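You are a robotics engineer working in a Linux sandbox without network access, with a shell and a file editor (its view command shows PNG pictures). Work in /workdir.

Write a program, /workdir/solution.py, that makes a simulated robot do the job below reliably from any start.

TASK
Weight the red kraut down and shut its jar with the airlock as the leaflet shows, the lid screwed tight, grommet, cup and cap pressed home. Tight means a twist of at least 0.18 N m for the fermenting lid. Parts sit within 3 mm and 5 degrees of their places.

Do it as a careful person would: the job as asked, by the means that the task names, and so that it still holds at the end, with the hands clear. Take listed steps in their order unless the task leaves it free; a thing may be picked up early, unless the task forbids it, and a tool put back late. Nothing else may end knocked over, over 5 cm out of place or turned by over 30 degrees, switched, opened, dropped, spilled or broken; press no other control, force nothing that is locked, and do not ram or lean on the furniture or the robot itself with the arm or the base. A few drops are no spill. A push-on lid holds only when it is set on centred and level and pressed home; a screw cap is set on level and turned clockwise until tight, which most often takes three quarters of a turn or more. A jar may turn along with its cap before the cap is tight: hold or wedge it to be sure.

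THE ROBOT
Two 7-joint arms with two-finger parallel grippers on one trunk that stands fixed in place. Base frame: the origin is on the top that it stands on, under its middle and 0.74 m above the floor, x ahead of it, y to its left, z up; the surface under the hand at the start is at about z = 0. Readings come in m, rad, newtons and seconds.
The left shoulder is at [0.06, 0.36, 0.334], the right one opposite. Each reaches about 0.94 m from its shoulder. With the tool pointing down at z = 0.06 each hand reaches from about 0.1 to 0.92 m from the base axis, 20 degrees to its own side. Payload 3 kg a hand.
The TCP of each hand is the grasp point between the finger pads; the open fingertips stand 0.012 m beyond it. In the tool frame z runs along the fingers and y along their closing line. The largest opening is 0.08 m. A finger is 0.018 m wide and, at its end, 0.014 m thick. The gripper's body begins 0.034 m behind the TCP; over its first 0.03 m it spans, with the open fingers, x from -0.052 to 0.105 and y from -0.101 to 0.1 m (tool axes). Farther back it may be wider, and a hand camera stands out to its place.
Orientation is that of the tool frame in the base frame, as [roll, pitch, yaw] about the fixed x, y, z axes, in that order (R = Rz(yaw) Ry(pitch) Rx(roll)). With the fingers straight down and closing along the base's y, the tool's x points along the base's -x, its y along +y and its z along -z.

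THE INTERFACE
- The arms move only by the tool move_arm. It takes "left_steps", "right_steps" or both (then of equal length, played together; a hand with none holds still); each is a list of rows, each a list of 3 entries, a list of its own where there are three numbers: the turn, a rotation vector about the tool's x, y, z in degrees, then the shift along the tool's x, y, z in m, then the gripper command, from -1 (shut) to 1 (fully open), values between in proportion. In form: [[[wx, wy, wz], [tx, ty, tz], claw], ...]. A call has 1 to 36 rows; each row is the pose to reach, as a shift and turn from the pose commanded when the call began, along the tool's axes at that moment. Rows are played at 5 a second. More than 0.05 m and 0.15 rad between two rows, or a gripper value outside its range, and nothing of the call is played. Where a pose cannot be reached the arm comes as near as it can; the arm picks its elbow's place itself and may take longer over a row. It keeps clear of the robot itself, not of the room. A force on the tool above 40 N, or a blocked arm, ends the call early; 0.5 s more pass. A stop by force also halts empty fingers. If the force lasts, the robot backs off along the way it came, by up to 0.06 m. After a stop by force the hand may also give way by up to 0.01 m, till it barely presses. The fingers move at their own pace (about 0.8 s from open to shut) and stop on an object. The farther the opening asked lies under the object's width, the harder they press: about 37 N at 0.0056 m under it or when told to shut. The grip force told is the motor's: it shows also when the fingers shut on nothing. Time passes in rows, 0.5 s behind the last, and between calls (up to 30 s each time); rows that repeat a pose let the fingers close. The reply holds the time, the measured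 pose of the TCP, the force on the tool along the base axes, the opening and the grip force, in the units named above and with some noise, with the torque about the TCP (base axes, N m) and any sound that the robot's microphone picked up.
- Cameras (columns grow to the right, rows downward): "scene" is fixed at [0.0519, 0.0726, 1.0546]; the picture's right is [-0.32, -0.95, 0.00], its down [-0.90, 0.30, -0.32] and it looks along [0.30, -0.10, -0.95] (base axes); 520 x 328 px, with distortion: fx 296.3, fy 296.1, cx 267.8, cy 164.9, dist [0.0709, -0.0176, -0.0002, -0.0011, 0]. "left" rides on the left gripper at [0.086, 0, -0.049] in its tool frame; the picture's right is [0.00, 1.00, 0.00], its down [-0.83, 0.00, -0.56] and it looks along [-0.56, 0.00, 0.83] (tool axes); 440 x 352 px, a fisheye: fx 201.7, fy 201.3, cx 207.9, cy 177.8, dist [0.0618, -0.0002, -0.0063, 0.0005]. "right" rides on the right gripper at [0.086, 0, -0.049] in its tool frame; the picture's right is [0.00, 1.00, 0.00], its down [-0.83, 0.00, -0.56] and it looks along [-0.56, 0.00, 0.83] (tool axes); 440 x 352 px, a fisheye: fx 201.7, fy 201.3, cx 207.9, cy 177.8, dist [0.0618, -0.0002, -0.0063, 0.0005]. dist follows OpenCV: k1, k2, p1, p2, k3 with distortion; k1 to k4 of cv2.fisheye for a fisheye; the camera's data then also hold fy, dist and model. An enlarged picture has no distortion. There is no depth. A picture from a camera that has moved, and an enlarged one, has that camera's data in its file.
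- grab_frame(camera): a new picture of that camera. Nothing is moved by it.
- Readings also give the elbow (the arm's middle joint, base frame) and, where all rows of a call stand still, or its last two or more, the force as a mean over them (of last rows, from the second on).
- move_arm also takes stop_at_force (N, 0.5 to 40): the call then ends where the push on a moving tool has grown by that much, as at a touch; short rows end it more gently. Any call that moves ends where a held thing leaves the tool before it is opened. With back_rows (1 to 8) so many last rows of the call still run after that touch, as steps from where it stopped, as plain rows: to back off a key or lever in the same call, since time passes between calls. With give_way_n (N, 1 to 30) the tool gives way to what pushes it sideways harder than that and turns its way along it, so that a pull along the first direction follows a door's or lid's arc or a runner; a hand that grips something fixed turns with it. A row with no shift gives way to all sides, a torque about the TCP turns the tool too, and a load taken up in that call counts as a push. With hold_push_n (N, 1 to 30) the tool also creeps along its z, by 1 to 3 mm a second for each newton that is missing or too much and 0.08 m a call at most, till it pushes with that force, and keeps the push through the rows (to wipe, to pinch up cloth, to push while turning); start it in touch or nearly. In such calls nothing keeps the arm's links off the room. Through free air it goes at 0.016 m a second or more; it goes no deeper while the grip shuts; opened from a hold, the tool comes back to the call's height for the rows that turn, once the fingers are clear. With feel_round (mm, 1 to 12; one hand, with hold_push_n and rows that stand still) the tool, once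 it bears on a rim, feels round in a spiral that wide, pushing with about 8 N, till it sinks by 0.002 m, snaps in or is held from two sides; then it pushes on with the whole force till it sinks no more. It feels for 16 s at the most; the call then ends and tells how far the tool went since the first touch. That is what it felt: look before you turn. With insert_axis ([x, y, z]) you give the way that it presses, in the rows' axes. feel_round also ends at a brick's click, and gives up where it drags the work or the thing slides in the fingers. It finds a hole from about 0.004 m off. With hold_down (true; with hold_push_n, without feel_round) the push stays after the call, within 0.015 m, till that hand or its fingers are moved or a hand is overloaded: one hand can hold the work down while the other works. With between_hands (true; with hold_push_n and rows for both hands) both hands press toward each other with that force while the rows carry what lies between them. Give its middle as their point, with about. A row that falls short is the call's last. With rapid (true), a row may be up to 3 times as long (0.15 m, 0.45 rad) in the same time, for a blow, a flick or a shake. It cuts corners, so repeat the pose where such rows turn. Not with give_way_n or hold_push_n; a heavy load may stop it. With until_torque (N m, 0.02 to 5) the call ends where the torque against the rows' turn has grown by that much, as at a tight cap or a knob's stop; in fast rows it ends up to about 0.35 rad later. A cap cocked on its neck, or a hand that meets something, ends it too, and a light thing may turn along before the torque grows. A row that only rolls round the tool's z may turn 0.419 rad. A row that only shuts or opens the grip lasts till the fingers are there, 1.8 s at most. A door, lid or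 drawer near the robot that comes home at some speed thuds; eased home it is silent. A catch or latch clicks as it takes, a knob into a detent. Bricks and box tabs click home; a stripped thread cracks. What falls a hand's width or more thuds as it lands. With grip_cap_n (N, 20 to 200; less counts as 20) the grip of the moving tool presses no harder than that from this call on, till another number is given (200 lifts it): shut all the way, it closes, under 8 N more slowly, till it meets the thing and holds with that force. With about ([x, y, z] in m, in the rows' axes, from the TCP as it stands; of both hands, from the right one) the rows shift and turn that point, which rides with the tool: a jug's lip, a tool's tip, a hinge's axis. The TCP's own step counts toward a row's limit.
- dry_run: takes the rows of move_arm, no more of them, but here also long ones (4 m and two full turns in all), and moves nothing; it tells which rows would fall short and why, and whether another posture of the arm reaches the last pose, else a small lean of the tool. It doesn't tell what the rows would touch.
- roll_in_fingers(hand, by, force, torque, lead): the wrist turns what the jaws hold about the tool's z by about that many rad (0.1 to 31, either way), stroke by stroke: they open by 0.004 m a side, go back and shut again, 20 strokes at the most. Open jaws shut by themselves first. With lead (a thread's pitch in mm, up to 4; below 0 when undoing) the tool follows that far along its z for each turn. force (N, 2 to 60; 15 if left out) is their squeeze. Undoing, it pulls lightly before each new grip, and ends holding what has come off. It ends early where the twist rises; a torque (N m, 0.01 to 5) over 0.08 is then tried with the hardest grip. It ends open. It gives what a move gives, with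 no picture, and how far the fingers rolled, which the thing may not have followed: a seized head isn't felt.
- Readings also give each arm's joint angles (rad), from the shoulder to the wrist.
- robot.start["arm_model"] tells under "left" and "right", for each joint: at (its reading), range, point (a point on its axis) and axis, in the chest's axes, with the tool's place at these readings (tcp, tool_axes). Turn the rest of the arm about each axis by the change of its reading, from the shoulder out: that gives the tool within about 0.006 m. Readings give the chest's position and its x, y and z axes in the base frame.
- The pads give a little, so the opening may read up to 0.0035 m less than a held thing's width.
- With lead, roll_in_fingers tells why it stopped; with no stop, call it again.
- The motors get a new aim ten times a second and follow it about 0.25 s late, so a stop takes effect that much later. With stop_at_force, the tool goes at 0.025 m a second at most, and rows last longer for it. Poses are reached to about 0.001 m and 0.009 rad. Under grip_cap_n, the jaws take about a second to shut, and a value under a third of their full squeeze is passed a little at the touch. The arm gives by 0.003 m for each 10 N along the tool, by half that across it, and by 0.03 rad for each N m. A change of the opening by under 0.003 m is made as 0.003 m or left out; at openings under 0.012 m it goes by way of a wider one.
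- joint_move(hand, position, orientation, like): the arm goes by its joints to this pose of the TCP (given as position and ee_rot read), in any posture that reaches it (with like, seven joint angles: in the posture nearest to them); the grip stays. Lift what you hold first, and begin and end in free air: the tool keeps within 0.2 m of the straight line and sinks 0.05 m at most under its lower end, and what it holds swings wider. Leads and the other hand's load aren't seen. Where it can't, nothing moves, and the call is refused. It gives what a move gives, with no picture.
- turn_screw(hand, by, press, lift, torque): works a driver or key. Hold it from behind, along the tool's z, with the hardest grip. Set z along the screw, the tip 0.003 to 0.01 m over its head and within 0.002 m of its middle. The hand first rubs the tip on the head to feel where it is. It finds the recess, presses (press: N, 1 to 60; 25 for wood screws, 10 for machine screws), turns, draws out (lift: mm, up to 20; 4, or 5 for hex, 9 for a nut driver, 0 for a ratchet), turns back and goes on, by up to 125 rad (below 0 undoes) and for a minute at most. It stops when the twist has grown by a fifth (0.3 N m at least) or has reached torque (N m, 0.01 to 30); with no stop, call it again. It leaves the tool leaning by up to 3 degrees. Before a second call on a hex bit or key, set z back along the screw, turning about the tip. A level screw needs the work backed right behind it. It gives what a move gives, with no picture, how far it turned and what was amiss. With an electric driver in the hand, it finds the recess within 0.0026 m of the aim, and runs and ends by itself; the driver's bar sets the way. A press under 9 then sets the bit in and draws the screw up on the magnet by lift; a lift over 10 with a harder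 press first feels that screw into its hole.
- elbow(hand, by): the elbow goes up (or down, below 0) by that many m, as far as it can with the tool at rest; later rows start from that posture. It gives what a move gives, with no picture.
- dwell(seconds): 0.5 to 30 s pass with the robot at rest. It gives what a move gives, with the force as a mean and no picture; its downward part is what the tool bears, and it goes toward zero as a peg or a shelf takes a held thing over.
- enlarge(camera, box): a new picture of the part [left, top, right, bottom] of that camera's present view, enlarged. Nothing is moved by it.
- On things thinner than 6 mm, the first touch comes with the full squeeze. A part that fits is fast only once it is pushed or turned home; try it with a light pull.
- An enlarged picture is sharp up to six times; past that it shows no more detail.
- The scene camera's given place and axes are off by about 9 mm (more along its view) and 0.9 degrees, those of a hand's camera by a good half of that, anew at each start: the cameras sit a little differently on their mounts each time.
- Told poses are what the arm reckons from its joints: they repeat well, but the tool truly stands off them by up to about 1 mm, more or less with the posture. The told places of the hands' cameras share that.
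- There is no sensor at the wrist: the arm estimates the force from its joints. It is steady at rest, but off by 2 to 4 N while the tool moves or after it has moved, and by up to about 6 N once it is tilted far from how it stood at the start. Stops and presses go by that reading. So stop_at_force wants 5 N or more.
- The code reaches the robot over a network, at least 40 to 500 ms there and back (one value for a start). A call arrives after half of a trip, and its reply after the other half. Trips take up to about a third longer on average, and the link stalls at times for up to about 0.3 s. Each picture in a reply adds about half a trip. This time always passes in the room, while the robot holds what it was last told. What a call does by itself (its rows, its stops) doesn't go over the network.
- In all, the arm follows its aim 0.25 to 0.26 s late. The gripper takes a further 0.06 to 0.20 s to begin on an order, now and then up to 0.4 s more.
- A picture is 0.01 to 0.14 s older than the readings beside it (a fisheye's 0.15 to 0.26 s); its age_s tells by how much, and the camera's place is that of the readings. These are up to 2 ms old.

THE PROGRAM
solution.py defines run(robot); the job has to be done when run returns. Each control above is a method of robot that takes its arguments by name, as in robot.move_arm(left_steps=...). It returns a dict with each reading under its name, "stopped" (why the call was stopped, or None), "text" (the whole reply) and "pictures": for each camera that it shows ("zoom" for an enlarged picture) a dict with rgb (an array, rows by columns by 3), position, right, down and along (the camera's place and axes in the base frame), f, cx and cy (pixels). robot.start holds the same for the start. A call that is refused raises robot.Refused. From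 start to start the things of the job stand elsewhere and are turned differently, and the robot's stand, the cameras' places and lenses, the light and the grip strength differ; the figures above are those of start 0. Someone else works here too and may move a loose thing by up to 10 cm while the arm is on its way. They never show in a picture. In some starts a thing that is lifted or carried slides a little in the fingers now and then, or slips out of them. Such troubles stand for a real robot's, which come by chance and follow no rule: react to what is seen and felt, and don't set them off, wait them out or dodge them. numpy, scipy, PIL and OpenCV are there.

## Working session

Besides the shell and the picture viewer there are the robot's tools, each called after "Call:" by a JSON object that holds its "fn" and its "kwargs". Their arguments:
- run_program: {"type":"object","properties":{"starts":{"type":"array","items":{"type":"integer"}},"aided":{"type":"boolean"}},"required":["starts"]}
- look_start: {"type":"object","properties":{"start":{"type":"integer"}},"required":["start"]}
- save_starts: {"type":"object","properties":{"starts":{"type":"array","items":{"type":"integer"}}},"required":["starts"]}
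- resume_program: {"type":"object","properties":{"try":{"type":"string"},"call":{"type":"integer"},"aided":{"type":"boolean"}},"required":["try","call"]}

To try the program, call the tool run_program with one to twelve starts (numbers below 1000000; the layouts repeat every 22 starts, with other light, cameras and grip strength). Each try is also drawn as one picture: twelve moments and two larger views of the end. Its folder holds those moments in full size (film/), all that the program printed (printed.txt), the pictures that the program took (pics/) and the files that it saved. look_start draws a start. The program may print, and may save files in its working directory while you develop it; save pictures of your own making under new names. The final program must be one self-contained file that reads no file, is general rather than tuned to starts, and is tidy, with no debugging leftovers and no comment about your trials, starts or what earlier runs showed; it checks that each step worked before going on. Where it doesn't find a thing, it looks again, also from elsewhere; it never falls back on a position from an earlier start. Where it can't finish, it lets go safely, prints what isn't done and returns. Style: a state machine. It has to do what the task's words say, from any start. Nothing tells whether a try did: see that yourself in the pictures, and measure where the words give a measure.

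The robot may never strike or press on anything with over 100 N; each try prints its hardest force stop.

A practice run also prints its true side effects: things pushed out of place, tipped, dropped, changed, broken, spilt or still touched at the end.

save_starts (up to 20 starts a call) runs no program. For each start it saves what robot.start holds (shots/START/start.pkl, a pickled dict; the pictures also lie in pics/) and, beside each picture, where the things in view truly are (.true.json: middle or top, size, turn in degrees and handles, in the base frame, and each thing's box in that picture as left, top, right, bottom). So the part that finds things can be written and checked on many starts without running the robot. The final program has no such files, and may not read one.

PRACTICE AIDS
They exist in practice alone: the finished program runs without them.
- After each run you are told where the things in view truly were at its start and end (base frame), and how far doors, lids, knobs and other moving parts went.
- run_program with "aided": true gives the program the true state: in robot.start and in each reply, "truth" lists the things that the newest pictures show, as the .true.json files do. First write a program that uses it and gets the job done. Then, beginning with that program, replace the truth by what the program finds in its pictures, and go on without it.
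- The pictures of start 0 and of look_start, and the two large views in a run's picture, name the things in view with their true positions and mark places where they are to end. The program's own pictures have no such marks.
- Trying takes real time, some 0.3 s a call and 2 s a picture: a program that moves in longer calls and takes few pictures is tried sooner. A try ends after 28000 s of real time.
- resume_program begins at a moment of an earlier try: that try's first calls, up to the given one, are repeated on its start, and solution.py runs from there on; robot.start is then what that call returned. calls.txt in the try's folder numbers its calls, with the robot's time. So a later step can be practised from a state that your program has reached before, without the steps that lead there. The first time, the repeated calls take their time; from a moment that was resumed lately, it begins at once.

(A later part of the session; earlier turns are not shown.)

```bash
cd /workdir && ./lg 025_start0 "== screw" 130 200 | cut -c1-230
```

```text
== screw lid cpu73 
 #305 t407 r join -> [203.6 -32.1 197.3] F[-1.2 2.1 0.2] Tz0.08 w80.0 g0 
 F55 measure lid v[78] foot [203.1 -32.7 115.1] tilt 0.1 moved [ 0. -0.6 -0. ] 0.1deg q0.81 o0.80 err [0.2 0.2 0.1] tilt 0 
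 #309 t410 r move 3r [0. 0. 0.] c62 -> [203.4 -32.1 197.2] F[-0.9 2.2 -0.1] Tz0.09 w62.1 g0 
 #310 t411 r move 1r [-0.1 0.5 24. ] c62 -> [202.9 -32.9 173. ] F[-0.4 0. -0.2] Tz0.04 w62.1 g0 
 #312 t415 r move 12r [-0. 0. 34.] c62 stop_at_force=6 -> [203.3 -32.4 147. ] F[-0.8 0.3 -0.4] Tz0.28 w62.1 g0 TOUCH r11
 #313 t416 r move 3r [0. 0. 0.] c62 -> [203.3 -32.4 147.1] F[-0.5 0.4 -0.5] Tz0.27 w62.1 g0 
 #314 t417 r move 1r [ 0. -0. -9.] c62 -> [203.2 -32.8 156. ] F[ 0.3 0.7 -1.2] Tz0.11 w62.1 g0 
 #315 t418 r move 2r [ -0. -0. -38.3] c62 -> [203.4 -32.5 156.3] F[-0.7 0.7 -2.6] Tz0.10 w62.1 g0 
 #316 t419 r move 5r [-0. -0. 14.] c62 stop_at_force=5 -> [203.5 -32.1 146.9] F[ 0.8 1.2 -0.3] Tz0.07 w62.1 g0 TOUCH r5
 #317 t421 r move 3r [0. 0. 0.] c0 grip_cap_n=40 -> [203.4 -32.5 147. ] F[ 0.1 0.8 -1.7] Tz0.13 w47.4 g37 
 #318 t422 r move 1r [-0. -0. 5.3] c0 -> [203.4 -32.5 146.9] F[-2.6 -5.4 13.9] Tz0.13 w47.4 g37 
 #320 t430 r move 35r [ 0. 0. 87.] [0. 0. 1.] c0 until_torque=0.27 -> [203.5 -32.3 146.2] F[-3.3 -4.1 15.6] Tz0.20 w47.4 g38 
 #321 t431 r move 1r [-0. 0. 0.1] c0 -> [203.5 -32.3 146.2] F[-3.2 -4.4 16. ] Tz0.19 w47.4 g37 
 #323 t440 r move 35r [ 0. 0. 87.] [0. 0. 1.] c0 until_torque=0.27 -> [203.4 -32.3 145.1] F[-3.8 -5. 16.1] Tz0.05 w47.4 g37 
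 #324 t441 r move 1r [ 0. -0. 0.] c0 -> [203.5 -32.2 145.1] F[-3.9 -4.8 15.9] Tz0.02 w47.4 g37 
 #326 t455 r move 35r [ 0. 0. 87.] [0. 0. 1.] c0 until_torque=0.27 -> [203.6 -31.8 143.7] F[-4.7 -4.1 22.2] Tz0.15 w47.0 g36 
 #327 t457 r move 3r [0. 0. 0.] c62 -> [203.4 -31.8 143.8] F[-1. -0.9 -1.6] Tz0.07 w62.1 g0 
 #328 t458 r move 1r [-0. 0. -9.] c62 -> [203.5 -32.6 148. ] F[ 0.3 0.8 -0.5] Tz0.09 w62.1 g0 
 #329 t461 r move 13r [ -0. -0. -243.] c62 -> [203.4 -31.9 147.5] F[-0.6 -1.3 -1.3] Tz0.03 w62.1 g0 
 #330 t462 r move 5r [-0. 0. 14.] c62 stop_at_force=5 -> [203.4 -32.3 144.2] F[-0.5 0.1 -0.5] Tz0.25 w62.1 g0 TOUCH r3
 #331 t464 r move 3r [0. 0. 0.] c0 grip_cap_n=40 -> [203.3 -32.1 144.2] F[-0.3 0.4 -1. ] Tz0.27 w47.4 g37 
 #332 t465 r move 1r [-0. 0. 5.1] c0 -> [203.3 -32.1 144.2] F[-2.7 -4.7 13.4] Tz0.27 w47.4 g37 
 #334 t473 r move 35r [ 0. 0. 87.] [0. 0. 1.] c0 until_torque=0.27 -> [203.4 -31.4 142.9] F[-3.7 -2.6 13.7] Tz0.20 w47.4 g37 
 #335 t474 r move 1r [ 0. 0. -0.] [0. 0. 0.7] c0 -> [203.4 -31.4 142.9] F[-4.4 -3.8 17.3] Tz0.20 w47.4 g36 
 #337 t483 r move 35r [ 0. 0. 87.] [0. 0. 1.] c0 until_torque=0.27 -> [204. -31.5 142.3] F[ 1.6 -0.1 10.3] Tz-0.02 w47.4 g37 
 #338 t484 r move 1r [ 0. -0. 1.7] c0 -> [204.1 -31.4 142.3] F[-5.6 -8.2 26.9] Tz0.15 w47.4 g37 
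 #340 t491 r move 35r [ 0. 0. 87.] [0. 0. 1.] c0 until_torque=0.27 -> [204.1 -31.9 141.4] F[-7.4 -4.8 11.8] Tz0.14 w47.4 g37 stopped in row 28 (right hand): the force on the tool passed its limit at 4
 #341 t493 r move 3r [0. 0. 0.] c62 -> [204.1 -31.9 141.4] F[-1.2 0. -0.3] Tz0.11 w62.4 g0 
 #342 t494 r move 1r [ 0. 0. -9.] c62 -> [204. -32. 150.1] F[-0.8 2.2 -1.2] Tz-0.04 w62.4 g0 
 #343 t497 r move 13r [ -0. -0. -244.2] c62 -> [203.6 -31.5 150.2] F[-0.4 -0.4 -2.4] Tz0.07 w62.4 g0 
 #344 t499 r move 5r [-0. 0. 14.] c62 stop_at_force=5 -> [203.9 -31.4 141.5] F[-2.1 -0.3 -0.2] Tz-0.02 w62.4 g0 TOUCH r5
 #345 t500 r move 3r [0. 0. 0.] c0 grip_cap_n=40 -> [203.9 -31.4 141.5] F[-1.3 0.1 -1.2] Tz-0.03 w47.7 g37 
 #346 t501 r move 1r [-0. 0. 5.2] c0 -> [203.9 -31.4 141.5] F[-3.9 -5.1 13.5] Tz-0.02 w47.7 g37 
 #348 t510 r move 35r [ 0. 0. 87.] [0. 0. 1.] c0 until_torque=0.27 -> [204. -31.3 141. ] F[0.2 0.9 0.6] Tz0.30 w47.7 g37 stopped in row 20 (right hand): the torque grew by the amount asked; the comman
 #349 t511 r move 1r [-0. -0. 4.6] c0 -> [204. -31.3 141. ] F[-1.5 -3.1 11.8] Tz0.23 w47.7 g37 
 #351 t513 r move 35r [ 0. 0. 87.] [0. 0. 1.] c0 until_torque=0.27 -> [203.9 -31.4 141. ] F[-0.9 0. 1.3] Tz-0.07 w47.7 g36 stopped in row 3 (right hand): the torque grew by the amount asked; the comma
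 FELT -0.0
 #352 t514 r move 3r [0. 0. 0.] c62 -> [203.9 -31.3 141. ] F[-0.9 0.9 0.3] Tz0.18 w61.8 g0 
 #353 t516 r move 3r [ 0.1 -0. -40. ] c62 -> [203.6 -31.2 181.4] F[-0.6 2.6 -1.6] Tz-0.01 w61.8 g0 
 #354 t517 r move 3r [0. 0. 0.] c80 -> [203.6 -31.3 181.1] F[-0.5 2.7 -1.7] Tz0.00 w79.7 g0 
== check lid cpu73 
 #355 t520 r join -> [192.5 -5.3 215. ] F[-0.3 -1.3 0. ] Tz0.17 w79.7 g0 
 #359 t525 r join -> [218.2 -28.5 219.3] F[-1. 1.6 -1.1] Tz0.11 w79.7 g0 
 F56 measure lid v[79, 81] foot [203.8 -31.4 109.5] tilt 0.1 moved [ 0.7 1.3 -5.7] 0.3deg q0.83 o0.89 err [-0.2 0.6 1.5] tilt 0 
 F57 measure jar v[80, 82] foot [204.4 -31.4 -0.3] tilt 0.2 moved [ 1.4 1.5 -0.3] 0.2deg q0.56 o0.00 err [ 0.3 0.7 -0.3] tilt 0 
 SITS lid True above seat 0.5 off jar [-0.6 0. ] tilt 0.1
== find grommet cpu74 
 truth jar:[204. -32. 61.]t0y105.0 packing disc:[203. -31. 103.]t0y75.0 weight:[203. -31. 106.]t0y140.0 seal:[204. -31. 119.]t0y-142.0 lid:[204. -32. 128.]t0y-95.0
 #363 t529 r join -> [ 327.2 -194.3 178.2] F[-2.4 0.9 -0.4] Tz0.09 w79.7 g0 
 #364 t532 r join -> [ 313.2 -389.7 149.9] F[-2.3 1.6 -1.8] Tz0.27 w79.7 g0 
 F58 identify grommet v[83] foot [ 254.6 -387.6 -9.5] tilt 9.1 moved [ -4.8 -0.4 -24.5] 9.1deg q0.90 o0.70 err [-0.9 -0.1 -9.6] tilt 180 margin 35
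 #367 t535 r join -> [ 290.2 -372.3 77.3] F[-1.4 -0.6 -1.4] Tz0.14 w79.7 g0 
 F59 identify grommet v[84, 83] foot [ 257.3 -387.1 20.3] tilt 176.7 moved [ 1.2 0. 29.8] 176.7deg q0.68 o0.76 err [0.5 0.4 0.3] tilt 180 margin 59
== pick grommet cpu76 
== note grommet cpu78 no hand can get there
== recover grommet cpu78 
 #371 t541 r move 5r [ 30. 0. -52.] c80 -> [ 289.1 -372.4 137.6] F[-1.1 1. -1.5] Tz0.29 w79.7 g0 
 #372 t543 r move 3r [0. 0. 0.] c80 -> [ 289.2 -372.4 137.4] F[-1.2 1.1 -1.5] Tz0.29 w79.7 g0 
== find grommet cpu78 
 truth jar:[204. -32. 61.]t0y105.0 packing disc:[203. -31. 103.]t0y75.0 weight:[203. -31. 106.]t0y140.0 seal:[204. -31. 119.]t0y-142.0 lid:[204. -32. 128.]t0y-95.0
 #373 t544 r join -> [ 310.9 -404.5 150. ] F[-3.6 1. -1. ] Tz0.11 w79.7 g0 
 F60 identify grommet v[86] foot [ 255.2 -388.2 -7.8] tilt 10.3 moved [ -4.3 -0.6 -22.8] 10.3deg q0.90 o0.69 err [-0.3 -0.3 -8. ] tilt 180 margin 91
 #376 t548 r join -> [ 365.3 -390.4 151.2] F[-1.8 1.2 -1.3] Tz0.13 w79.7 g0 
 #377 t549 r join -> [ 293.2 -381.7 79.6] F[-1.8 1.4 -0.5] Tz0.10 w79.7 g0 
 F61 identify grommet v[87, 86] foot [ 257.6 -386.9 19.9] tilt 178.1 moved [ 0.9 0.3 27.9] 178.1deg q0.70 o0.77 err [ 0.7 0.4 -0.1] tilt 180 margin 91
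== pick grommet cpu80 
== note grommet cpu82 no hand can get there
== recover grommet cpu82 
 #381 t555 r move 5r [ 30. 0. -52.] c80 -> [ 292.6 -381.7 139.8] F[-2.3 -0.9 -2.2] Tz0.07 w79.7 g0 
 #382 t556 r move 3r [0. 0. 0.] c80 -> [ 292.5 -381.7 139.5] F[-2.2 -0.8 -2.1] Tz0.07 w79.7 g0 
== find grommet cpu82 
 truth jar:[204. -32. 61.]t0y105.0 packing disc:[203. -31. 103.]t0y75.0 weight:[203. -31. 106.]t0y140.0 seal:[204. -31. 119.]t0y-142.0 lid:[204. -32. 128.]t0y-95.0
 #383 t558 r join -> [ 314.1 -389.8 149.5] F[-3.2 0.3 -2.1] Tz0.15 w79.7 g0 
 F62 identify grommet v[89] foot [ 255.3 -387.5 -1.5] tilt 10.0 moved [ -4.3 0.2 -16.5] 10.0deg q0.86 o0.64 err [-0.1 0.3 -1.6] tilt 180 margin 95
 #386 t561 r join -> [ 293.5 -380.9 86. ] F[-2.4 0. 1.1] Tz0.13 w79.7 g0 
 F63 identify grommet v[90, 89] foot [ 257.1 -387.4 20. ] tilt 175.8 moved [ 0.2 -0.7 21.6] 175.8deg q0.71 o0.77 err [0.3 0.3 0. ] tilt 180 margin 59
== pick grommet cpu84 
== note grommet cpu86 no hand can get there
== recover grommet cpu86 
 #390 t567 r move 5r [ 0. 0. -0.] [ 30. 0. -52.] c80 -> [ 292.8 -381. 146.2] F[-1.9 0.9 -3.1] Tz0.15 w79.7 g0 
 #391 t568 r move 3r [ 0. 0. -0.] c80 -> [ 292.7 -381.1 145.9] F[-2. 0.9 -3.3] Tz0.16 w79.7 g0 
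== find grommet cpu86 
 truth jar:[204. -32. 61.]t0y105.0 packing disc:[203. -31. 103.]t0y75.0 weight:[203. -31. 106.]t0y140.0 seal:[204. -31. 119.]t0y-142.0 lid:[204. -32. 128.]t0y-95.0
 #392 t570 r join -> [ 294. -428.6 149.4] F[-1.9 1.4 -2.8] Tz-0.08 w79.7 g0 
 F64 identify grommet v[92] foot [ 255.1 -385. -9.6] tilt 8.7 moved [ -4.2 2.7 -24.6] 8.7deg q0.85 o0.67 err [-0.7 1. -9.7] tilt 180 margin 60
 #395 t573 r join -> [ 343.1 -452.7 139.3] F[-1.6 1. -1.5] Tz0.12 w79.7 g0 
 #396 t575 r join -> [ 289.7 -370.7 77.3] F[-1.4 0.3 -0.4] Tz0.23 w79.7 g0 
 F65 identify grommet v[93, 92] foot [ 257.5 -387.4 20.4] tilt 176.4 moved [ 1.2 -1.5 30.1] 176.4deg q0.67 o0.75 err [0.4 0.2 0.4] tilt 180 margin 38
== pick grommet cpu88 
== note grommet cpu89 no hand can get there
== recover grommet cpu89 
 #400 t580 r move 5r [ 30. 0. -52.] c80 -> [ 289.3 -371.1 137.9] F[-1.8 0. -1.9] Tz0.12 w79.7 g0 
 #401 t581 r move 3r [0. 0. 0.] c80 -> [ 289.4 -371.2 137.7] F[-1.8 0.2 -1.7] Tz0.13 w79.7 g0 
== find grommet cpu89 
 truth jar:[204. -32. 61.]t0y105.0 packing disc:[203. -31. 103.]t0y75.0 weight:[203. -31. 106.]t0y140.0 seal:[204. -31. 119.]t0y-142.0 lid:[204. -32. 128.]t0y-95.0
 #402 t583 r join -> [ 312.9 -375.6 149.9] F[-1.7 0.7 -0.8] Tz0.25 w79.7 g0 
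 F66 identify grommet v[95] foot [ 254.9 -388. -8.7] tilt 9.5 moved [ -4.5 -3.2 -23.7] 9.5deg q0.87 o0.71 err [-0.7 -0.1 -8.8] tilt 180 margin 44
 #405 t586 r join -> [ 290.4 -372.1 78.7] F[-2.4 -0.1 -0.5] Tz0.34 w79.7 g0 
 F67 identify grommet v[96, 95] foot [ 257.7 -386.9 20.4] tilt 177.3 moved [ 1.4 0.2 29.2] 177.3deg q0.65 o0.78 err [0.6 0.6 0.4] tilt 180 margin 30
== pick grommet cpu92 
== note grommet cpu93 no hand can get there
== recover grommet cpu93 
 #409 t592 r move 5r [ 30. 0. -52.] c80 -> [ 289.6 -372.5 138.5] F[-0.6 -0.6 -2.2] Tz0.30 w79.7 g0 
 #410 t594 r move 3r [0. 0. 0.] c80 -> [ 289.8 -372.4 138.7] F[-0.4 -0.2 -1.9] Tz0.27 w79.7 g0 
== find grommet cpu93 
 truth jar:[204. -32. 61.]t0y105.0 packing disc:[203. -31. 103.]t0y75.0 weight:[203. -31. 106.]t0y140.0 seal:[204. -31. 119.]t0y-142.0 lid:[204. -32. 128.]t0y-95.0
 #411 t595 r join -> [ 313.7 -389.8 149.5] F[-2.7 2. -1.1] Tz0.26 w79.7 g0 
 F68 identify grommet v[98] foot [ 257.7 -388. 21.4] tilt 175.4 moved [-1.9 -0.5 6.4] 175.4deg q0.75 o0.68 err [ 0.5 -0.2 1.5] tilt 180 margin 66
 #414 t599 r join -> [ 291.6 -372.3 89.2] F[-1.1 0.7 -0.6] Tz0.20 w79.7 g0 
 F69 identify grommet v[99, 98] foot [ 256.9 -386.6 20.3] tilt 177.6 moved [-0.6 0.6 18.8] 177.6deg q0.66 o0.76 err [0.2 0.7 0.3] tilt 180 margin 57
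== pick grommet cpu96 
== note grommet cpu97 no hand can get there
== recover grommet cpu97 
 #418 t604 r move 5r [ 0. -0. -0.] [ 30. 0. -52.] c80 -> [ 290.7 -372.5 149. ] F[-0.9 0.7 -1.5] Tz0.29 w79.7 g0 
 #419 t606 r move 3r [ 0. -0. -0.] c80 -> [ 291.1 -372.5 148.9] F[-1.5 0.6 -1.7] Tz0.24 w79.7 g0 
== find grommet cpu97 
 truth jar:[204. -32. 61.]t0y105.0 packing disc:[203. -31. 103.]t0y75.0 weight:[203. -31. 106.]t0y140.0 seal:[204. -31. 119.]t0y-142.0 lid:[204. -32. 128.]t0y-95.0
 #420 t607 r join -> [ 313.5 -390. 149.5] F[-2.3 0. -0.6] Tz0.18 w79.7 g0 
 F70 identify grommet v[101] foot [ 254.6 -387.5 -9. ] tilt 9.5 moved [ -4.5 -0.2 -24. ] 9.5deg q0.88 o0.70 err [-0.8 -0.1 -9.1] tilt 180 margin 1
 #423 t612 r join -> [ 292.5 -390.9 78.6] F[-1. 0.4 -0.9] Tz0.23 w79.7 g0 
 F71 identify grommet v[102, 101] foot [ 257.2 -387.2 20.3] tilt 177.1 moved [ 1. -0.1 29.4] 177.1deg q0.72 o0.80 err [0.4 0.3 0.3] tilt 180 margin 114
== pick grommet cpu99 
== note grommet cpu101 no hand can get there
== recover grommet cpu101 
 #427 t618 r move 5r [ 30. -0. -52.] c80 -> [ 293.4 -390.9 138.9] F[-2.6 0.3 -1.9] Tz0.19 w79.7 g0 
 #428 t619 r move 3r [0. 0. 0.] c80 -> [ 293.2 -390.9 138.6] F[-2.5 0.3 -1.6] Tz0.19 w79.7 g0 
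== find grommet cpu101 
 truth jar:[204. -32. 61.]t0y105.0 packing disc:[203. -31. 103.]t0y75.0 weight:[203. -31. 106.]t0y140.0 seal:[204. -31. 119.]t0y-142.0 lid:[204. -32. 128.]t0y-95.0
 #429 t622 r join -> [ 282.2 -436.7 150. ] F[-0.9 1.1 -2. ] Tz0.00 w79.7 g0 
```

```bash
cd /workdir && ./lg 025_start14 "== set_on lid" 75 230; for s in 0 1 5 6 9 14 17; do echo "--- $s"; grep -E "SITS seal|LETGO|FELT|truth" runs/025_start$s/log.txt | awk '/SITS seal/{f=1} f' | head -7 | cut -c1-260; done
```

```text
== set_on lid cpu51 
 #251 t336 r join -> [ 481.4 -142. 223.3] F[ 0.6 0.2 -0.9] Tz-0.14 w46.0 g30 
 #252 t337 r join -> [358.4 -49. 186.4] F[-0.1 0.4 0.1] Tz-0.13 w46.0 g30 
 F43 measure jar v[62] foot [ 257.8 -107.5 0.2] tilt 0.1 moved [0.7 0.4 0.2] 0.1deg q0.64 o0.12 err [0.9 0.6 0.2] tilt 0 
 #257 t340 r move 5r [78.6 -0. 83.8] c0 -> [ 259.8 -106.9 173.2] F[0.3 1.5 0. ] Tz-0.26 w46.0 g29 
 F44 measure lid v[63] foot [ 256.7 -108.4 135.1] tilt 0.3 moved [-1.3 -0.8 -1.1] 0.3deg q0.87 o0.91 err [0.8 0.6 0.1] tilt 1 
 F45 measure jar v[62, 64] foot [ 257.8 -107.5 -0.1] tilt 0.2 moved [-0. 0. -0.1] 0.2deg q0.62 o0.14 err [ 1. 0.6 -0.1] tilt 0 
 #261 t343 r move 1r [-0.1 -0.3 -0.1] [-5.5 -0. 4.4] c0 -> [ 260.1 -106. 166.6] F[-1. 0.8 0.1] Tz-0.13 w46.0 g30 
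 #263 t345 r move 1r [-0.3 -0.1 -0.2] c0 -> [ 261.5 -104.9 166.5] F[-0.3 1.7 0.5] Tz-0.15 w46.0 g29 
 #265 t347 r move 1r [ 0.5 -0.3 0.4] c0 -> [ 261.1 -106.3 166.3] F[0.4 1.8 0.7] Tz-0.15 w46.0 g30 
 #267 t350 r move 8r [ 0. 0. -0.] [-14.7 0.4 17. ] c0 stop_at_force=7 -> [ 259.6 -106.3 152.7] F[-1.5 0.2 1.3] Tz-0.23 w46.0 g30 TOUCH r7
 LETGO above seat 5.5 off jar [-1.2 -0.5] tilt 0.1 lean 40
 #268 t352 r move 3r [0. 0. 0.] c55 grip_cap_n=200 -> [ 261. -105.6 152.7] F[-0.1 0.6 1.1] Tz-0.14 w55.1 g0 
 #269 t353 r move 4r [ 0. 0. -25.] c55 -> [274.4 -97.8 172.4] F[-1.2 0.2 1. ] Tz-0.16 w55.1 g0 
 #270 t354 r move 4r [ 38.6 0.2 -45.9] c55 -> [274.2 -97.7 232.2] F[ 0.8 -0.1 0.6] Tz-0.29 w55.1 g0 
 #271 t356 r move 3r [0. 0. 0.] c80 -> [274.2 -97.7 232. ] F[0.7 0. 0.4] Tz-0.28 w80.2 g0 
== check lid cpu52 
 #272 t358 r join -> [244.8 -79.9 218.3] F[-0.7 -0.9 1.4] Tz-0.15 w80.2 g0 
 #276 t362 r join -> [255.8 -88.7 217.7] F[-0.2 0.7 0.6] Tz0.01 w80.2 g0 
 #277 t365 r join -> [ 273.2 -100.1 221.8] F[0. 0.6 1.3] Tz-0.11 w80.2 g0 
 F46 measure lid v[65, 67] foot [ 256.2 -107.9 115.1] tilt 0.1 moved [-1.6 -0.4 0.6] 0.1deg q0.84 o0.85 err [-0.7 0.1 0.1] tilt 0 
 F47 measure jar v[66, 68] foot [ 255.6 -108.3 0.1] tilt 0.1 moved [-2.2 -0.8 0.1] 0.1deg q0.54 o0.00 err [-1.3 -0.2 0.1] tilt 0 
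 SITS lid True above seat 6.1 off jar [0.6 0.4] tilt 0.1
== screw lid cpu53 
 #281 t369 r join -> [ 256.5 -107.7 196.9] F[-1.1 -0.1 0.4] Tz-0.21 w80.2 g0 
 F48 measure lid v[69] foot [ 256.1 -108.1 115. ] tilt 0.2 moved [-0.1 -0.2 -0.1] 0.1deg q0.76 o0.77 err [-0.8 -0.1 0. ] tilt 0 
 #285 t372 r move 3r [ 0. -0. 0.] c62 -> [ 256.5 -107.6 197. ] F[ 0.1 -0.1 0.8] Tz-0.21 w61.9 g0 
 #286 t373 r move 1r [ 0. -0. 0.] [-0.1 0.1 24. ] c62 -> [ 256.3 -108.1 173. ] F[0.5 0.5 1.1] Tz-0.02 w61.9 g0 
 #288 t377 r move 12r [ 0. -0. 0.] [ 0. 0. 34.] c62 stop_at_force=6 -> [ 256.6 -108. 147. ] F[ 0.9 -0.9 -1.1] Tz-0.18 w61.9 g0 TOUCH r11
 #289 t378 r move 3r [ 0. -0. 0.] c62 -> [ 256.6 -108. 147. ] F[ 0.7 -1.2 -0.9] Tz-0.16 w61.9 g0 
 #290 t379 r move 1r [ 0. -0. 0.] [-0. -0. -9.] c62 -> [ 255.7 -107.5 156.6] F[ 0.7 -0.3 -0.6] Tz-0.15 w61.9 g0 
 #291 t380 r move 1r [0. 0. 1.7] c62 -> [ 255.9 -107.6 156.3] F[ 0.1 0.4 -1.8] Tz-0.07 w61.9 g0 
 #292 t381 r move 5r [ 0. 0. 14.] c62 stop_at_force=5 -> [ 256.8 -107.6 146.9] F[ 0.5 1.5 -0.1] Tz-0.04 w61.9 g0 TOUCH r5
 #293 t383 r move 3r [0. 0. 0.] c0 grip_cap_n=40 -> [ 255.9 -108.3 146.7] F[ 3.2 0.4 -0.2] Tz-0.09 w47.9 g31 
 #294 t384 r move 1r [0. 0. 4.9] c0 -> [ 256. -108.3 146.7] F[-3.6 -4.6 17.1] Tz-0.16 w47.9 g31 
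 #296 t387 r move 35r [ 0. 0. 87.] [0. 0. 1.] c0 until_torque=0.27 -> [ 256. -108.1 146.5] F[ 1. 0.4 -0.8] Tz-0.19 w47.9 g31 stopped in row 6 (right hand): the torque grew by the amount asked; the commanded pose is now the measure
 #297 t388 r move 1r [0. 0. 5.] c0 -> [ 256. -108.1 146.5] F[-3.8 -4.8 16.3] Tz0.04 w47.9 g31 
 #299 t398 r move 35r [ 0. 0. 87.] [0. 0. 1.] c0 until_torque=0.27 -> [ 256.8 -107.6 145.6] F[-1.1 0. 1.6] Tz-0.11 w47.9 g31 stopped in row 35 (right hand): the torque grew by the amount asked; the commanded pose is now the measur
 FELT 4.6
 #300 t400 r move 3r [0. 0. 0.] c62 -> [ 256.8 -107.6 145.6] F[0.4 0.9 0. ] Tz0.07 w61.9 g0 
 #301 t408 r roll by=-2.56 force=35 lead=-4.0 -> [ 256.1 -108.5 152.4] F[ 0.1 1.2 -0.6] Tz-0.21 w47.9 g31 fingers rolled: -2.566 | strokes: 2 | stopped: it has come off its thread and is still held
 #302 t410 r move 3r [0. 0. 0.] c62 -> [ 256.1 -108.7 152.8] F[0.7 0.1 0. ] Tz-0.16 w61.9 g0 
 #303 t411 r move 3r [ 0.1 -0. -40. ] c62 -> [ 256. -108.5 192.7] F[ 0.2 0.6 -0.1] Tz-0.20 w61.9 g0 
 #304 t412 r move 3r [0. 0. 0.] c80 -> [ 256. -108.6 193. ] F[ 0.4 1.1 -0.4] Tz-0.24 w79.8 g0 
== check lid cpu53 
 #305 t416 r join -> [243.8 -88.1 202.2] F[ 0.8 -0.2 -0.6] Tz-0.15 w79.8 g0 
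 #306 t418 r join -> [250.9 -78. 218.8] F[-1. -0.6 0. ] Tz-0.25 w79.8 g0 
 #310 t423 r join -> [259. -89. 218.] F[-0.8 0.6 -0.5] Tz-0.14 w79.8 g0 
 #311 t425 r join -> [ 271. -100.2 222.3] F[-0.4 1.6 0.7] Tz0.17 w79.8 g0 
 F49 measure lid v[70, 72] foot [ 256.4 -107.8 115.4] tilt 0.2 moved [0.3 0.2 0.3] 0.1deg q0.83 o0.85 err [-0.5 0.1 0.4] tilt 0 
 F50 measure jar v[71, 73] foot [ 255.4 -107.9 0. ] tilt 0.2 moved [-0.1 0.6 0. ] 0.2deg q0.58 o0.00 err [-1.6 0.3 0. ] tilt 0 
 SITS lid True above seat 6.4 off jar [1. 0.1] tilt 0.2
== note lid cpu54 it does not sit as it should
== recover lid cpu54 
 #315 t429 r move 5r [ 0. 0. -0.] [ -5.2 -0. -59.8] c80 -> [ 270.9 -100.9 283. ] F[ 0.9 0.3 -1.3] Tz-0.21 w79.8 g0 
 #316 t430 r move 3r [ 0. 0. -0.] c80 -> [ 271. -100.9 282.8] F[ 1.1 0.4 -1.4] Tz-0.21 w79.8 g0 
== find lid cpu54 
 truth jar:[ 257. -108. 61.]t0y-90.0 packing disc:[ 256. -108. 103.]t0y-114.0 weight:[ 257. -107. 106.]t0y136.0 seal:[ 257. -107. 120.]t0y-34.0
 #317 t434 r join -> [269.6 -96.7 284.2] F[0.4 0.2 0.4] Tz-0.23 w79.8 g0 
 #318 t437 r join -> [269.2 -93.5 288. ] F[0.2 1.1 1.2] Tz-0.17 w79.8 g0 
 F51 measure jar v[74] FAILED foot [ 255.4 -107.9 0. ] tilt 0.0 moved 0.0deg q0.15 o0.00 err [-1.6 0.1 0. ] tilt 0 
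== note lid cpu55 the jar is not found
== recover lid cpu55 
 #321 t440 r move 5r [ 25.4 0. -54.4] c80 -> [268.9 -93.4 348.1] F[0.1 0.9 0.7] Tz-0.08 w79.8 g0 
 #322 t441 r move 3r [0. 0. 0.] c80 -> [268.9 -93.2 348. ] F[-0.1 0.9 0.3] Tz-0.08 w79.8 g0 
== find lid cpu55 
 truth jar:[ 257. -108. 61.]t0y-90.0 packing disc:[ 256. -108. 103.]t0y-114.0 weight:[ 257. -107. 106.]t0y136.0 seal:[ 257. -107. 120.]t0y-34.0
 #323 t443 r join -> [259.7 -88.5 288.1] F[ 0.6 0.1 -0.3] Tz-0.20 w79.8 g0 
 F52 measure jar v[75] FAILED foot [ 255.4 -107.9 0. ] tilt 0.0 moved 0.0deg q0.19 o0.00 err [-1.6 0.1 0. ] tilt 0 
== note lid cpu55 the jar is not found
== recover lid cpu55 
 #326 t446 r move 5r [ 25.4 0. -54.4] c80 -> [260.5 -89.1 347.9] F[-0.3 0. 0.6] Tz-0.14 w79.8 g0 
 #327 t447 r move 3r [0. 0. 0.] c80 -> [260.5 -89.1 347.8] F[-0.3 0.1 0.6] Tz-0.14 w79.8 g0 
== find lid cpu55 
 truth jar:[ 257. -108. 61.]t0y-90.0 packing disc:[ 256. -108. 103.]t0y-114.0 weight:[ 257. -107. 106.]t0y136.0 seal:[ 257. -107. 120.]t0y-34.0
--- 0
   SITS seal True above seat 6.4 off jar [-1.   0.5] tilt 0.2
   FELT 0.5
   SITS seal True above seat 0.6 off jar [0.6 1.1] tilt 0.3
   truth jar:[203. -32.  61.]t0y104.0 packing disc:[203. -32. 103.]t0y75.0 weight:[203. -32. 106.]t0y140.0 seal:[203. -32. 119.]t0y-142.0
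   truth jar:[203. -32.  61.]t0y104.0 packing disc:[203. -32. 103.]t0y75.0 weight:[203. -32. 106.]t0y140.0 seal:[203. -32. 119.]t0y-142.0
   LETGO above seat 5.5 off jar [ 0.5 -0.2] tilt 0.3 lean 48
   FELT -0.0
--- 1
   SITS seal True above seat 7.0 off jar [0.3 0.2] tilt 0.7
   FELT 0.4
   SITS seal True above seat 1.2 off jar [0.1 0.6] tilt 0.2
   truth jar:[272. -41.  61.]t0y98.0 packing disc:[271. -40. 103.]t0y36.0 weight:[271. -41. 106.]t0y-110.0 seal:[272. -40. 119.]t0y-114.0
   LETGO above seat 6.2 off jar [-0.8 -0.3] tilt 0.3 lean 41
   FELT 0.2
   truth jar:[273. -40.  61.]t0y99.0 packing disc:[272. -40. 103.]t0y37.0 weight:[272. -41. 106.]t0y-109.0 seal:[272. -40. 119.]t0y-112.0 lid:[273. -40. 129.]t0y39.0
--- 5
   SITS seal True above seat 4.4 off jar [1.4 0.7] tilt 3.1
   FELT 0.2
   SITS seal True above seat -0.1 off jar [1.  0.4] tilt 0.1
   truth jar:[219.  24.  61.]t0y87.0 packing disc:[219.  24. 103.]t0y-67.0 weight:[220.  23. 106.]t0y-121.0 seal:[220.  24. 119.]t0y3.0
   truth jar:[219.  24.  61.]t0y87.0 packing disc:[219.  24. 103.]t0y-67.0 weight:[220.  23. 106.]t0y-121.0 seal:[220.  24. 119.]t0y3.0
   LETGO above seat 5.8 off jar [0.1 1. ] tilt 0.2 lean 24
   FELT -0.6
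--- 6
   SITS seal True above seat 6.2 off jar [-0.2  0.8] tilt 0.4
   FELT 4.2
   FELT 0.9
   SITS seal True above seat 1.3 off jar [0.5 1.4] tilt 1.0
   truth jar:[202. -67.  61.]t0y83.0 packing disc:[201. -67. 103.]t0y86.0 weight:[202. -66. 106.]t0y-106.0 seal:[202. -66. 120.]t1y-95.0
   LETGO above seat 5.5 off jar [-0.  -0.4] tilt 0.3 lean 41
   FELT 1.3
--- 9
   SITS seal True above seat 4.6 off jar [0.2 0.2] tilt 1.2
   FELT 0.1
   SITS seal True above seat 0.6 off jar [0.3 0.8] tilt 0.3
   truth jar:[307.   3.  61.]t0y-76.0 packing disc:[307.   2. 103.]t0y13.0 weight:[307.   3. 106.]t0y-51.0 seal:[308.   3. 119.]t0y-115.0
   LETGO above seat 5.6 off jar [-0.2 -0.1] tilt 0.3 lean 24
   FELT -0.6
   truth jar:[307.   4.  61.]t0y-75.0 packing disc:[307.   4. 103.]t0y14.0 weight:[307.   4. 106.]t0y-50.0 seal:[307.   5. 119.]t0y-113.0 lid:[307.   4. 128.]t0y-57.0
--- 14
   SITS seal True above seat 7.0 off jar [-0.9 -0.1] tilt 0.7
   FELT 2.1
   FELT 0.2
   SITS seal True above seat 0.9 off jar [0.3 0.3] tilt 0.3
   truth jar:[ 257. -108.   61.]t0y-90.0 packing disc:[ 256. -108.  103.]t0y-114.0 weight:[ 256. -108.  106.]t0y136.0 seal:[ 257. -108.  119.]t0y-33.0
   LETGO above seat 5.5 off jar [-1.2 -0.5] tilt 0.1 lean 40
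   FELT 4.6
--- 17
   SITS seal True above seat 6.5 off jar [-0.  0.] tilt 0.6
   FELT 4.5
   FELT 0.8
   SITS seal True above seat 1.6 off jar [0.6 1.2] tilt 0.2
   truth jar:[301.   6.  61.]t0y123.0 packing disc:[301.   7. 103.]t0y-117.0 weight:[300.   7. 106.]t0y85.0 seal:[302.   7. 119.]t0y-77.0
   LETGO above seat 6.6 off jar [-1.3  0. ] tilt 0.4 lean 40
   FELT 0.8
```

```bash
cd /workdir && ./lg 025_start1 "== pick grommet" 150 210 | grep -v "join ->" | grep -v truth
```

```text
== pick grommet cpu56 
 #328 t558 r move 3r [0. 0. 0.] c35 -> [ 357.9 -289.8 93.4] F[ 1.3 1. -0.4] Tz0.05 w34.7 g0 
 F50 measure grommet v[73] foot [ 329.7 -309.7 9.7] tilt 3.5 moved [-0.1 0.4 0.1] 0.2deg q0.84 o0.91 err [ 1.1 0.4 -0.3] tilt 0 
 #331 t561 r move 2r [-0.2 -0. -0.1] [-0. 0.3 39.9] c35 -> [ 341.7 -300.5 58.4] F[1.4 0.7 0.5] Tz0.04 w34.7 g0 
 #333 t565 r move 7r [ 0. 0. 30.] c35 stop_at_force=8 -> [ 329.7 -308.7 32.4] F[1.3 0.9 0.9] Tz0.08 w34.7 g0 
 #334 t566 r move 3r [0. 0. 0.] c24 grip_cap_n=20 -> [ 329.8 -308.7 32.4] F[1.5 1. 0.6] Tz0.07 w23.1 g7 stopped in row 3 (right hand): the held thing left the tool; the commanded pose is now the measured one
 #335 t568 r move 5r [ 9.7 -0.7 -17.5] c24 -> [ 329.6 -308.7 52.5] F[ 0.1 1.2 -1. ] Tz0.00 w23.1 g7 
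 #336 t570 r move 4r [ 24.3 -1.7 -43.7] c24 -> [ 329.5 -308.5 102.8] F[ 0.5 1.5 -0.8] Tz0.14 w23.1 g7 
== examine grommet cpu60 
 F51 measure grommet v[74] foot [ 330.9 -308.8 77.2] tilt 2.1 moved [ 1.1 0.6 -2.7] 2.9deg q0.67 o0.87 err [ 2.7 0.5 -2.8] tilt 2 
== set_on grommet cpu60 
 F52 measure lid v[76] foot [273.5 -39.9 109.4] tilt 0.0 moved [ 0.9 -0.1 0.4] 0.0deg q0.92 o0.93 err [0.5 0.1 0.4] tilt 0 
 #344 t580 r move 3r [-0. 0. 0.1] [49.9 -0.3 42.5] c24 -> [273.2 -40.2 186.1] F[1.7 2.1 1. ] Tz0.07 w23.1 g6 
 F53 measure grommet v[77] foot [273.3 -40.2 162.1] tilt 0.3 moved [-0.7 -0.1 1.4] 0.3deg q0.64 o0.87 err [ 2.4 0.9 -1.9] tilt 1 
 F54 measure grommet v[77] foot [271.4 -40.8 163.9] tilt 3.8 moved [2.6 0.6 2.8] 8.2deg q0.51 o0.85 err [ 1.1 0.4 -0.2] tilt 1 
 F55 measure grommet v[77] foot [280.6 -38.1 155.1] tilt 10.7 moved [ 1.6 0.5 -6.3] 1.3deg q0.53 o0.84 err [ 7.8 2.4 -9.1] tilt 1 
 F56 measure grommet v[77] FAILED foot [263.5 -42.8 162.7] tilt 25.0 moved 0.0deg q0.18 o0.65 err [-3.4 -0.7 -2.2] tilt 1 
 F57 measure grommet v[77] foot [287.9 -36.1 152.2] tilt 27.5 moved [ 3.6 1.2 -11.2] 2.5deg q0.60 o0.79 err [ 12.4 3.7 -12.9] tilt 1 
 F58 measure grommet v[77] FAILED foot [258. -44.3 166.1] tilt 40.0 moved 0.0deg q0.14 o0.53 err [-6.8 -1.6 -0.2] tilt 1 
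 F59 measure grommet v[77] foot [290. -35.6 154. ] tilt 35.9 moved [ 0.4 0.2 -13.2] 4.1deg q0.64 o0.78 err [ 13.3 3.9 -11.9] tilt 1 
 F60 measure lid v[76, 78] foot [273.5 -40. 109.3] tilt 0.1 moved [-0. -0.1 0.3] 0.1deg q0.81 o0.91 err [ 0.5 -0. 0.3] tilt 0 
 #348 t584 r move 6r [-0. 35.9 0.1] [-3.5 -0.2 -5.1] c24 -> [278.3 -38.5 189.3] F[-0.2 2.3 0.4] Tz0.30 w23.1 g7 
 #350 t587 r move 1r [ 0.1 -0.4 0.1] c24 -> [278.2 -38.5 189.1] F[-0.1 2.2 0.2] Tz0.28 w23.1 g7 
 #352 t589 r move 1r [ 0.1 -0.4 0.1] c24 -> [278.1 -39.6 189. ] F[0.3 3. 0.5] Tz0.42 w23.1 g7 
 #354 t593 r move 6r [-0.2 -0. 0.1] [-15.6 0.7 7. ] c24 stop_at_force=7 -> [278.6 -38.8 171.9] F[0.6 2.8 0.9] Tz0.37 w26.9 g10 
 LETGO above seat -3.3 off jar [0.4 0.3] tilt 0.1 lean 65
 #355 t595 r move 3r [0. 0. 0.] c35 grip_cap_n=200 -> [278.6 -38.8 171.9] F[0.6 2.7 0.9] Tz0.36 w34.7 g0 
 #356 t596 r move 4r [ 0. 0. -25.] c35 -> [300.7 -33.2 183. ] F[-0.7 1.9 0.1] Tz0.27 w34.7 g0 
 #357 t598 r move 4r [ 54.3 0.1 -25.4] c35 -> [300. -33.5 242.7] F[ 0.2 2.1 -1.1] Tz0.32 w34.7 g0 
 #358 t600 r move 3r [0. 0. 0.] c80 -> [300.2 -33.4 242.8] F[ 0. 1.9 -1.1] Tz0.31 w79.9 g0 
== check grommet cpu61 
 F61 measure grommet v[79, 81] foot [273.8 -41.1 146.3] tilt 2.8 moved [ 0.3 -1. 7.3] 2.8deg q0.50 o0.84 err [ 3.1 0.3 -0.7] tilt 39 
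 F62 measure lid v[80, 82] foot [273.2 -40.4 109.7] tilt 0.1 moved [-0.2 -0.3 0.7] 0.1deg q0.84 o0.83 err [ 0.3 -0.4 1.7] tilt 0 
 SITS grommet False above seat 7.3 off jar [ 0.5 -0.7] tilt 2.8
== note grommet cpu62 it does not sit as it should
== recover grommet cpu62 
 #368 t616 r move 5r [ 0. -0. 0.] [ -5.2 0. -59.8] c80 -> [279.7 -38.2 292.3] F[ 0.8 0.8 -0.6] Tz0.00 w79.9 g0 
 #369 t617 r move 3r [ 0. -0. 0.] c80 -> [279.8 -38.1 292.5] F[ 0.6 0.5 -0.6] Tz0.00 w79.9 g0 
== find grommet cpu62 
 F63 identify grommet v[83] foot [277.8 -39. 135.7] tilt 7.5 moved [ 3.7 0.6 -8.3] 7.5deg q0.79 o0.87 err [ 5.5 1.7 -11.3] tilt 39 margin 37
 F64 identify grommet v[84, 83] foot [278.4 -53. 151.5] tilt 90.7 moved [ 1.9 -13.7 15.8] 90.7deg q0.60 o0.87 err [ 5.5 -2.2 -5.6] tilt 39 margin 10
 F65 identify grommet v[84, 86, 83] foot [274.8 -41. 137.6] tilt 3.3 moved [-1.7 2.2 -3.8] 3.3deg q0.58 o0.79 err [ 3.8 0.5 -9.4] tilt 39 margin 105
 F66 identify grommet v[94] foot [ 327.7 -505.7 16.5] tilt 82.3 moved [ -1.3 -16.7 1.5] 82.3deg q0.50 o0.00 err [ 47.9 -460.1 -139.2] tilt 39 margin 23
 F67 identify grommet v[94] foot [ 302.7 -464.6 18.7] tilt 169.8 moved [15.7 0.4 3.7] 169.8deg q0.44 o0.11 err [ 33. -422.5 -148.1] tilt 39 margin 14
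 F68 identify grommet v[95] foot [ 381.6 -561.6 17.2] tilt 84.0 moved [ 1.6 -6.6 2.2] 84.0deg q0.49 o0.04 err [ 104.4 -528.3 -138.7] tilt 39 margin 36
 F69 identify grommet v[95] foot [ 318.4 -489.5 16.5] tilt 86.3 moved [-7.6 -6.5 1.5] 86.3deg q0.58 o0.00 err [ 38.4 -452.7 -139.9] tilt 39 margin 5
 F70 identify grommet v[96] foot [ 206.4 -520.5 17.1] tilt 85.5 moved [ 3.4 -1.5 2.1] 85.5deg q0.47 o0.10 err [ -56.1 -484.7 -139.1] tilt 39 margin 8
 F71 identify grommet v[96] foot [ 345.7 -465.5 17.7] tilt 93.8 moved [31.7 8.5 2.7] 93.8deg q0.57 o0.02 err [ 67.5 -431.4 -140. ] tilt 39 margin 45
 F72 identify grommet v[97] foot [ 259.3 -450.4 23.9] tilt 102.2 moved [-21.7 11.6 8.9] 102.2deg q0.69 o0.17 err [ -8.5 -418.6 -135.2] tilt 39 margin 123
 F73 identify grommet v[97] foot [ 344.2 -505.3 18.4] tilt 85.0 moved [ 15.2 -13.3 3.4] 85.0deg q0.60 o0.09 err [ 64.1 -468.2 -137.8] tilt 39 margin 38
 F74 identify grommet v[98] foot [273.7 -39.6 137.9] tilt 2.5 moved [-0.4 -0. -6.1] 2.5deg q0.75 o0.77 err [ 3.1 1.2 -9.1] tilt 39 margin 77
 F75 identify grommet v[99, 98] foot [274.6 -39.9 137. ] tilt 0.3 moved [ 0.5 -0.1 -0.9] 0.3deg q0.66 o0.72 err [ 3.6 1.1 -10. ] tilt 39 margin 71
 F76 identify grommet v[99, 101, 98] foot [273.2 -39.1 138.5] tilt 5.3 moved [-1.4 0.7 1.6] 5.3deg q0.61 o0.76 err [ 3. 1.5 -8.5] tilt 39 margin 86
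== note grommet cpu99 it is not found
== recover grommet cpu99 
 #434 t763 l move 5r [ 0. 0. -0.] [ 15.5 0. -58. ] c80 -> [286.6 -31.5 306.9] F[ 0.5 1.2 -2. ] Tz-0.18 w79.6 g0 
 #435 t764 l move 3r [ 0. 0. -0.] c80 -> [286.6 -31.7 306.7] F[ 0.5 1.1 -2. ] Tz-0.19 w79.6 g0 
== find grommet cpu99 
 F77 identify grommet v[102] foot [274.4 -39.4 146.7] tilt 3.4 moved [0.3 0.2 2.7] 3.4deg q0.81 o0.81 err [ 3.8 1.3 -0.3] tilt 39 margin 83
 F78 identify grommet v[103, 102] foot [274.1 -39.4 146.7] tilt 3.7 moved [-0.7 0.3 0. ] 3.7deg q0.70 o0.84 err [ 3.7 1.3 -0.3] tilt 39 margin 102
 F79 identify grommet v[103, 105, 102] foot [274.1 -39.4 146.7] tilt 3.5 moved [-0.6 0.3 -0. ] 3.5deg q0.62 o0.79 err [ 3.7 1.3 -0.4] tilt 39 margin 139
 F80 identify grommet v[113] foot [ 382.3 -561.1 2.1] tilt 6.4 moved [ 2.3 -3.1 -12.9] 6.4deg q0.49 o0.14 err [ 111.8 -519.1 -145. ] tilt 39 margin 11
 F81 identify grommet v[113] foot [ 267.9 -459.1 21.3] tilt 90.9 moved [-10.1 2.9 6.3] 90.9deg q0.53 o0.03 err [ -2.9 -408.1 -135.9] tilt 39 margin 47
 F82 identify grommet v[114] foot [ 385.9 -546.8 18.8] tilt 92.1 moved [ 5.9 14.2 3.8] 92.1deg q0.70 o0.18 err [ 108.2 -513.2 -138.6] tilt 39 margin 111
 F83 identify grommet v[114] foot [ 301.9 -468.8 15.8] tilt 77.3 moved [14.9 -3.8 0.8] 77.3deg q0.65 o0.08 err [ 35.5 -419.2 -139. ] tilt 39 margin 90
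 F84 identify grommet v[115] foot [ 216.2 -538.6 20.2] tilt 87.5 moved [ 13.2 -16.6 5.2] 87.5deg q0.53 o0.21 err [ -63. -492. -136.4] tilt 39 margin 7
 F85 identify grommet v[115] foot [ 326.1 -491.5 18.7] tilt 80.3 moved [ 3.1 -11.5 3.7] 80.3deg q0.66 o0.10 err [ 63.4 -445.1 -136.7] tilt 39 margin 124
 F86 identify grommet v[116] foot [ 370.3 -536.1 18. ] tilt 78.7 moved [-9.7 18.9 3. ] 78.7deg q0.58 o0.00 err [ 109.1 -494.5 -137.1] tilt 39 margin 33
 F87 identify grommet v[116] foot [ 244. -455.6 18.7] tilt 97.6 moved [-13. 6.4 3.7] 97.6deg q0.42 o0.13 err [ -26.6 -424.5 -139.6] tilt 39 margin 2
 F88 identify grommet v[117] foot [274.3 -39.2 140.1] tilt 3.4 moved [ 0.2 0.3 -3.9] 3.4deg q0.75 o0.80 err [ 3.6 1.3 -7. ] tilt 39 margin 100
 F89 identify grommet v[118, 117] foot [274. -39.4 138.5] tilt 3.9 moved [-0.6 0.3 -1.5] 3.9deg q0.67 o0.75 err [ 3.6 1.4 -8.5] tilt 39 margin 120
 F90 identify grommet v[118, 120, 117] foot [273.7 -39.1 141. ] tilt 4.8 moved [-0.9 0.5 2.4] 4.8deg q0.58 o0.78 err [ 3.3 1.3 -6.1] tilt 39 margin 110
== note grommet cpu134 it is not found
== recover grommet cpu134 
 #489 t879 r move 5r [ 15.5 0. -58. ] c80 -> [272.3 -17.1 289.8] F[ 0.8 -0.1 -2.4] Tz-0.01 w79.9 g0 
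 #490 t880 r move 3r [0. 0. 0.] c80 -> [272.4 -17.2 289.5] F[ 0.8 -0.2 -2.2] Tz-0.01 w79.9 g0 
== find grommet cpu134 
 F91 identify grommet v[121] foot [272.9 -38.5 136.2] tilt 7.3 moved [-1.2 1. -7.8] 7.3deg q0.79 o0.80 err [ 3.1 2.3 -10.9] tilt 39 margin 77
 F92 identify grommet v[122, 121] foot [275. -37.1 146. ] tilt 10.1 moved [0.9 1.7 9.9] 10.1deg q0.68 o0.81 err [ 3.8 2.2 -1.1] tilt 39 margin 43
 SITS grommet False above seat 7.0 off jar [1.8 3.3] tilt 10.1
== pick grommet cpu138 
 #500 t906 r move 3r [0. 0. 0.] c35 -> [280.3 -46.8 239.8] F[ 0.1 0.2 -0.5] Tz0.06 w35.4 g0 
```

```bash
cd /workdir && cat show.py | head -50; python3 show.py 025_start1 c3 s420 v74 v77 F53 F59 F61 F64
```

```text
"""show.py run [cols scale] items...: items vN (view N raw) or FN (fit N drawn on its views) -> v/m.png"""
import sys,pickle,numpy as np,cv2
sys.path.insert(0,'/workdir')
from core import *
SH={s.name:s for s in (JAR,STAND,*PARTS)}
def load(run): return pickle.load(open(f'/workdir/runs/{run}/log.pkl','rb'))
def view(L,i):
    st,side,(pic,*rest),n,truth=L['store'][i]; pic=dict(pic); pic['rgb']=cv2.imdecode(pic['rgb'],1)
    if len(rest)>4: rest[4]=[body(b) for b in rest[4]]
    v=View(pic,*rest); v.raw=pic['rgb']; v.label=f'v{i} {st} #{n}'; v.truth=truth; return v
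def body(p):
    if p[0]=='leaflet':
        l=Leaflet(0,0,0); l.frame=p[1]; return l
    return Body(SH[p[0]],p[1],p[2])
def draw(v,bodies=(),others=(),size=500):
    k=size/max(v.raw.shape[:2]); im=cv2.resize(v.raw,None,fx=k,fy=k,interpolation=cv2.INTER_CUBIC)
    for b,c in zip(bodies,[(0,255,0),(255,0,255),(0,255,255)]*3):
        for p in seen_edges(b,v,others)[1]: cv2.circle(im,tuple(np.rint((p+.5)*k*4-2).astype(int)),3,c,-1,cv2.LINE_AA,2)
    cv2.putText(im,v.label,(3,14),0,.45,(255,255,0),1,cv2.LINE_AA)
    out=np.zeros((size,size,3),np.uint8); out[:im.shape[0],:im.shape[1]]=im; return out
def sheet(ims,cols=3,path='/workdir/v/m.png'):
    ims=list(ims)
    while len(ims)%cols: ims.append(0*ims[0])
    cv2.imwrite(path,np.vstack([np.hstack(ims[i:i+cols]) for i in range(0,len(ims),cols)])[...,::-1])
if __name__=='__main__':
    a=sys.argv[1:]; cols,size=3,500; ims=[]
    while a:
        x=a.pop(0)
        if x[0]=='c': cols=int(x[1:])
        elif x[0]=='s': size=int(x[1:])
        elif x[0]=='v': ims.append(draw(view(L,int(x[1:])),size=size))
        elif x[0]=='F':
            kind,st,vs,start,res,others=L['fits'][int(x[1:])]
            for i in vs: ims.append(draw(view(L,i),[body(res or start)],[body(o) for o in others],size))
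        else: L=load(x)
    sheet(ims,cols)
```

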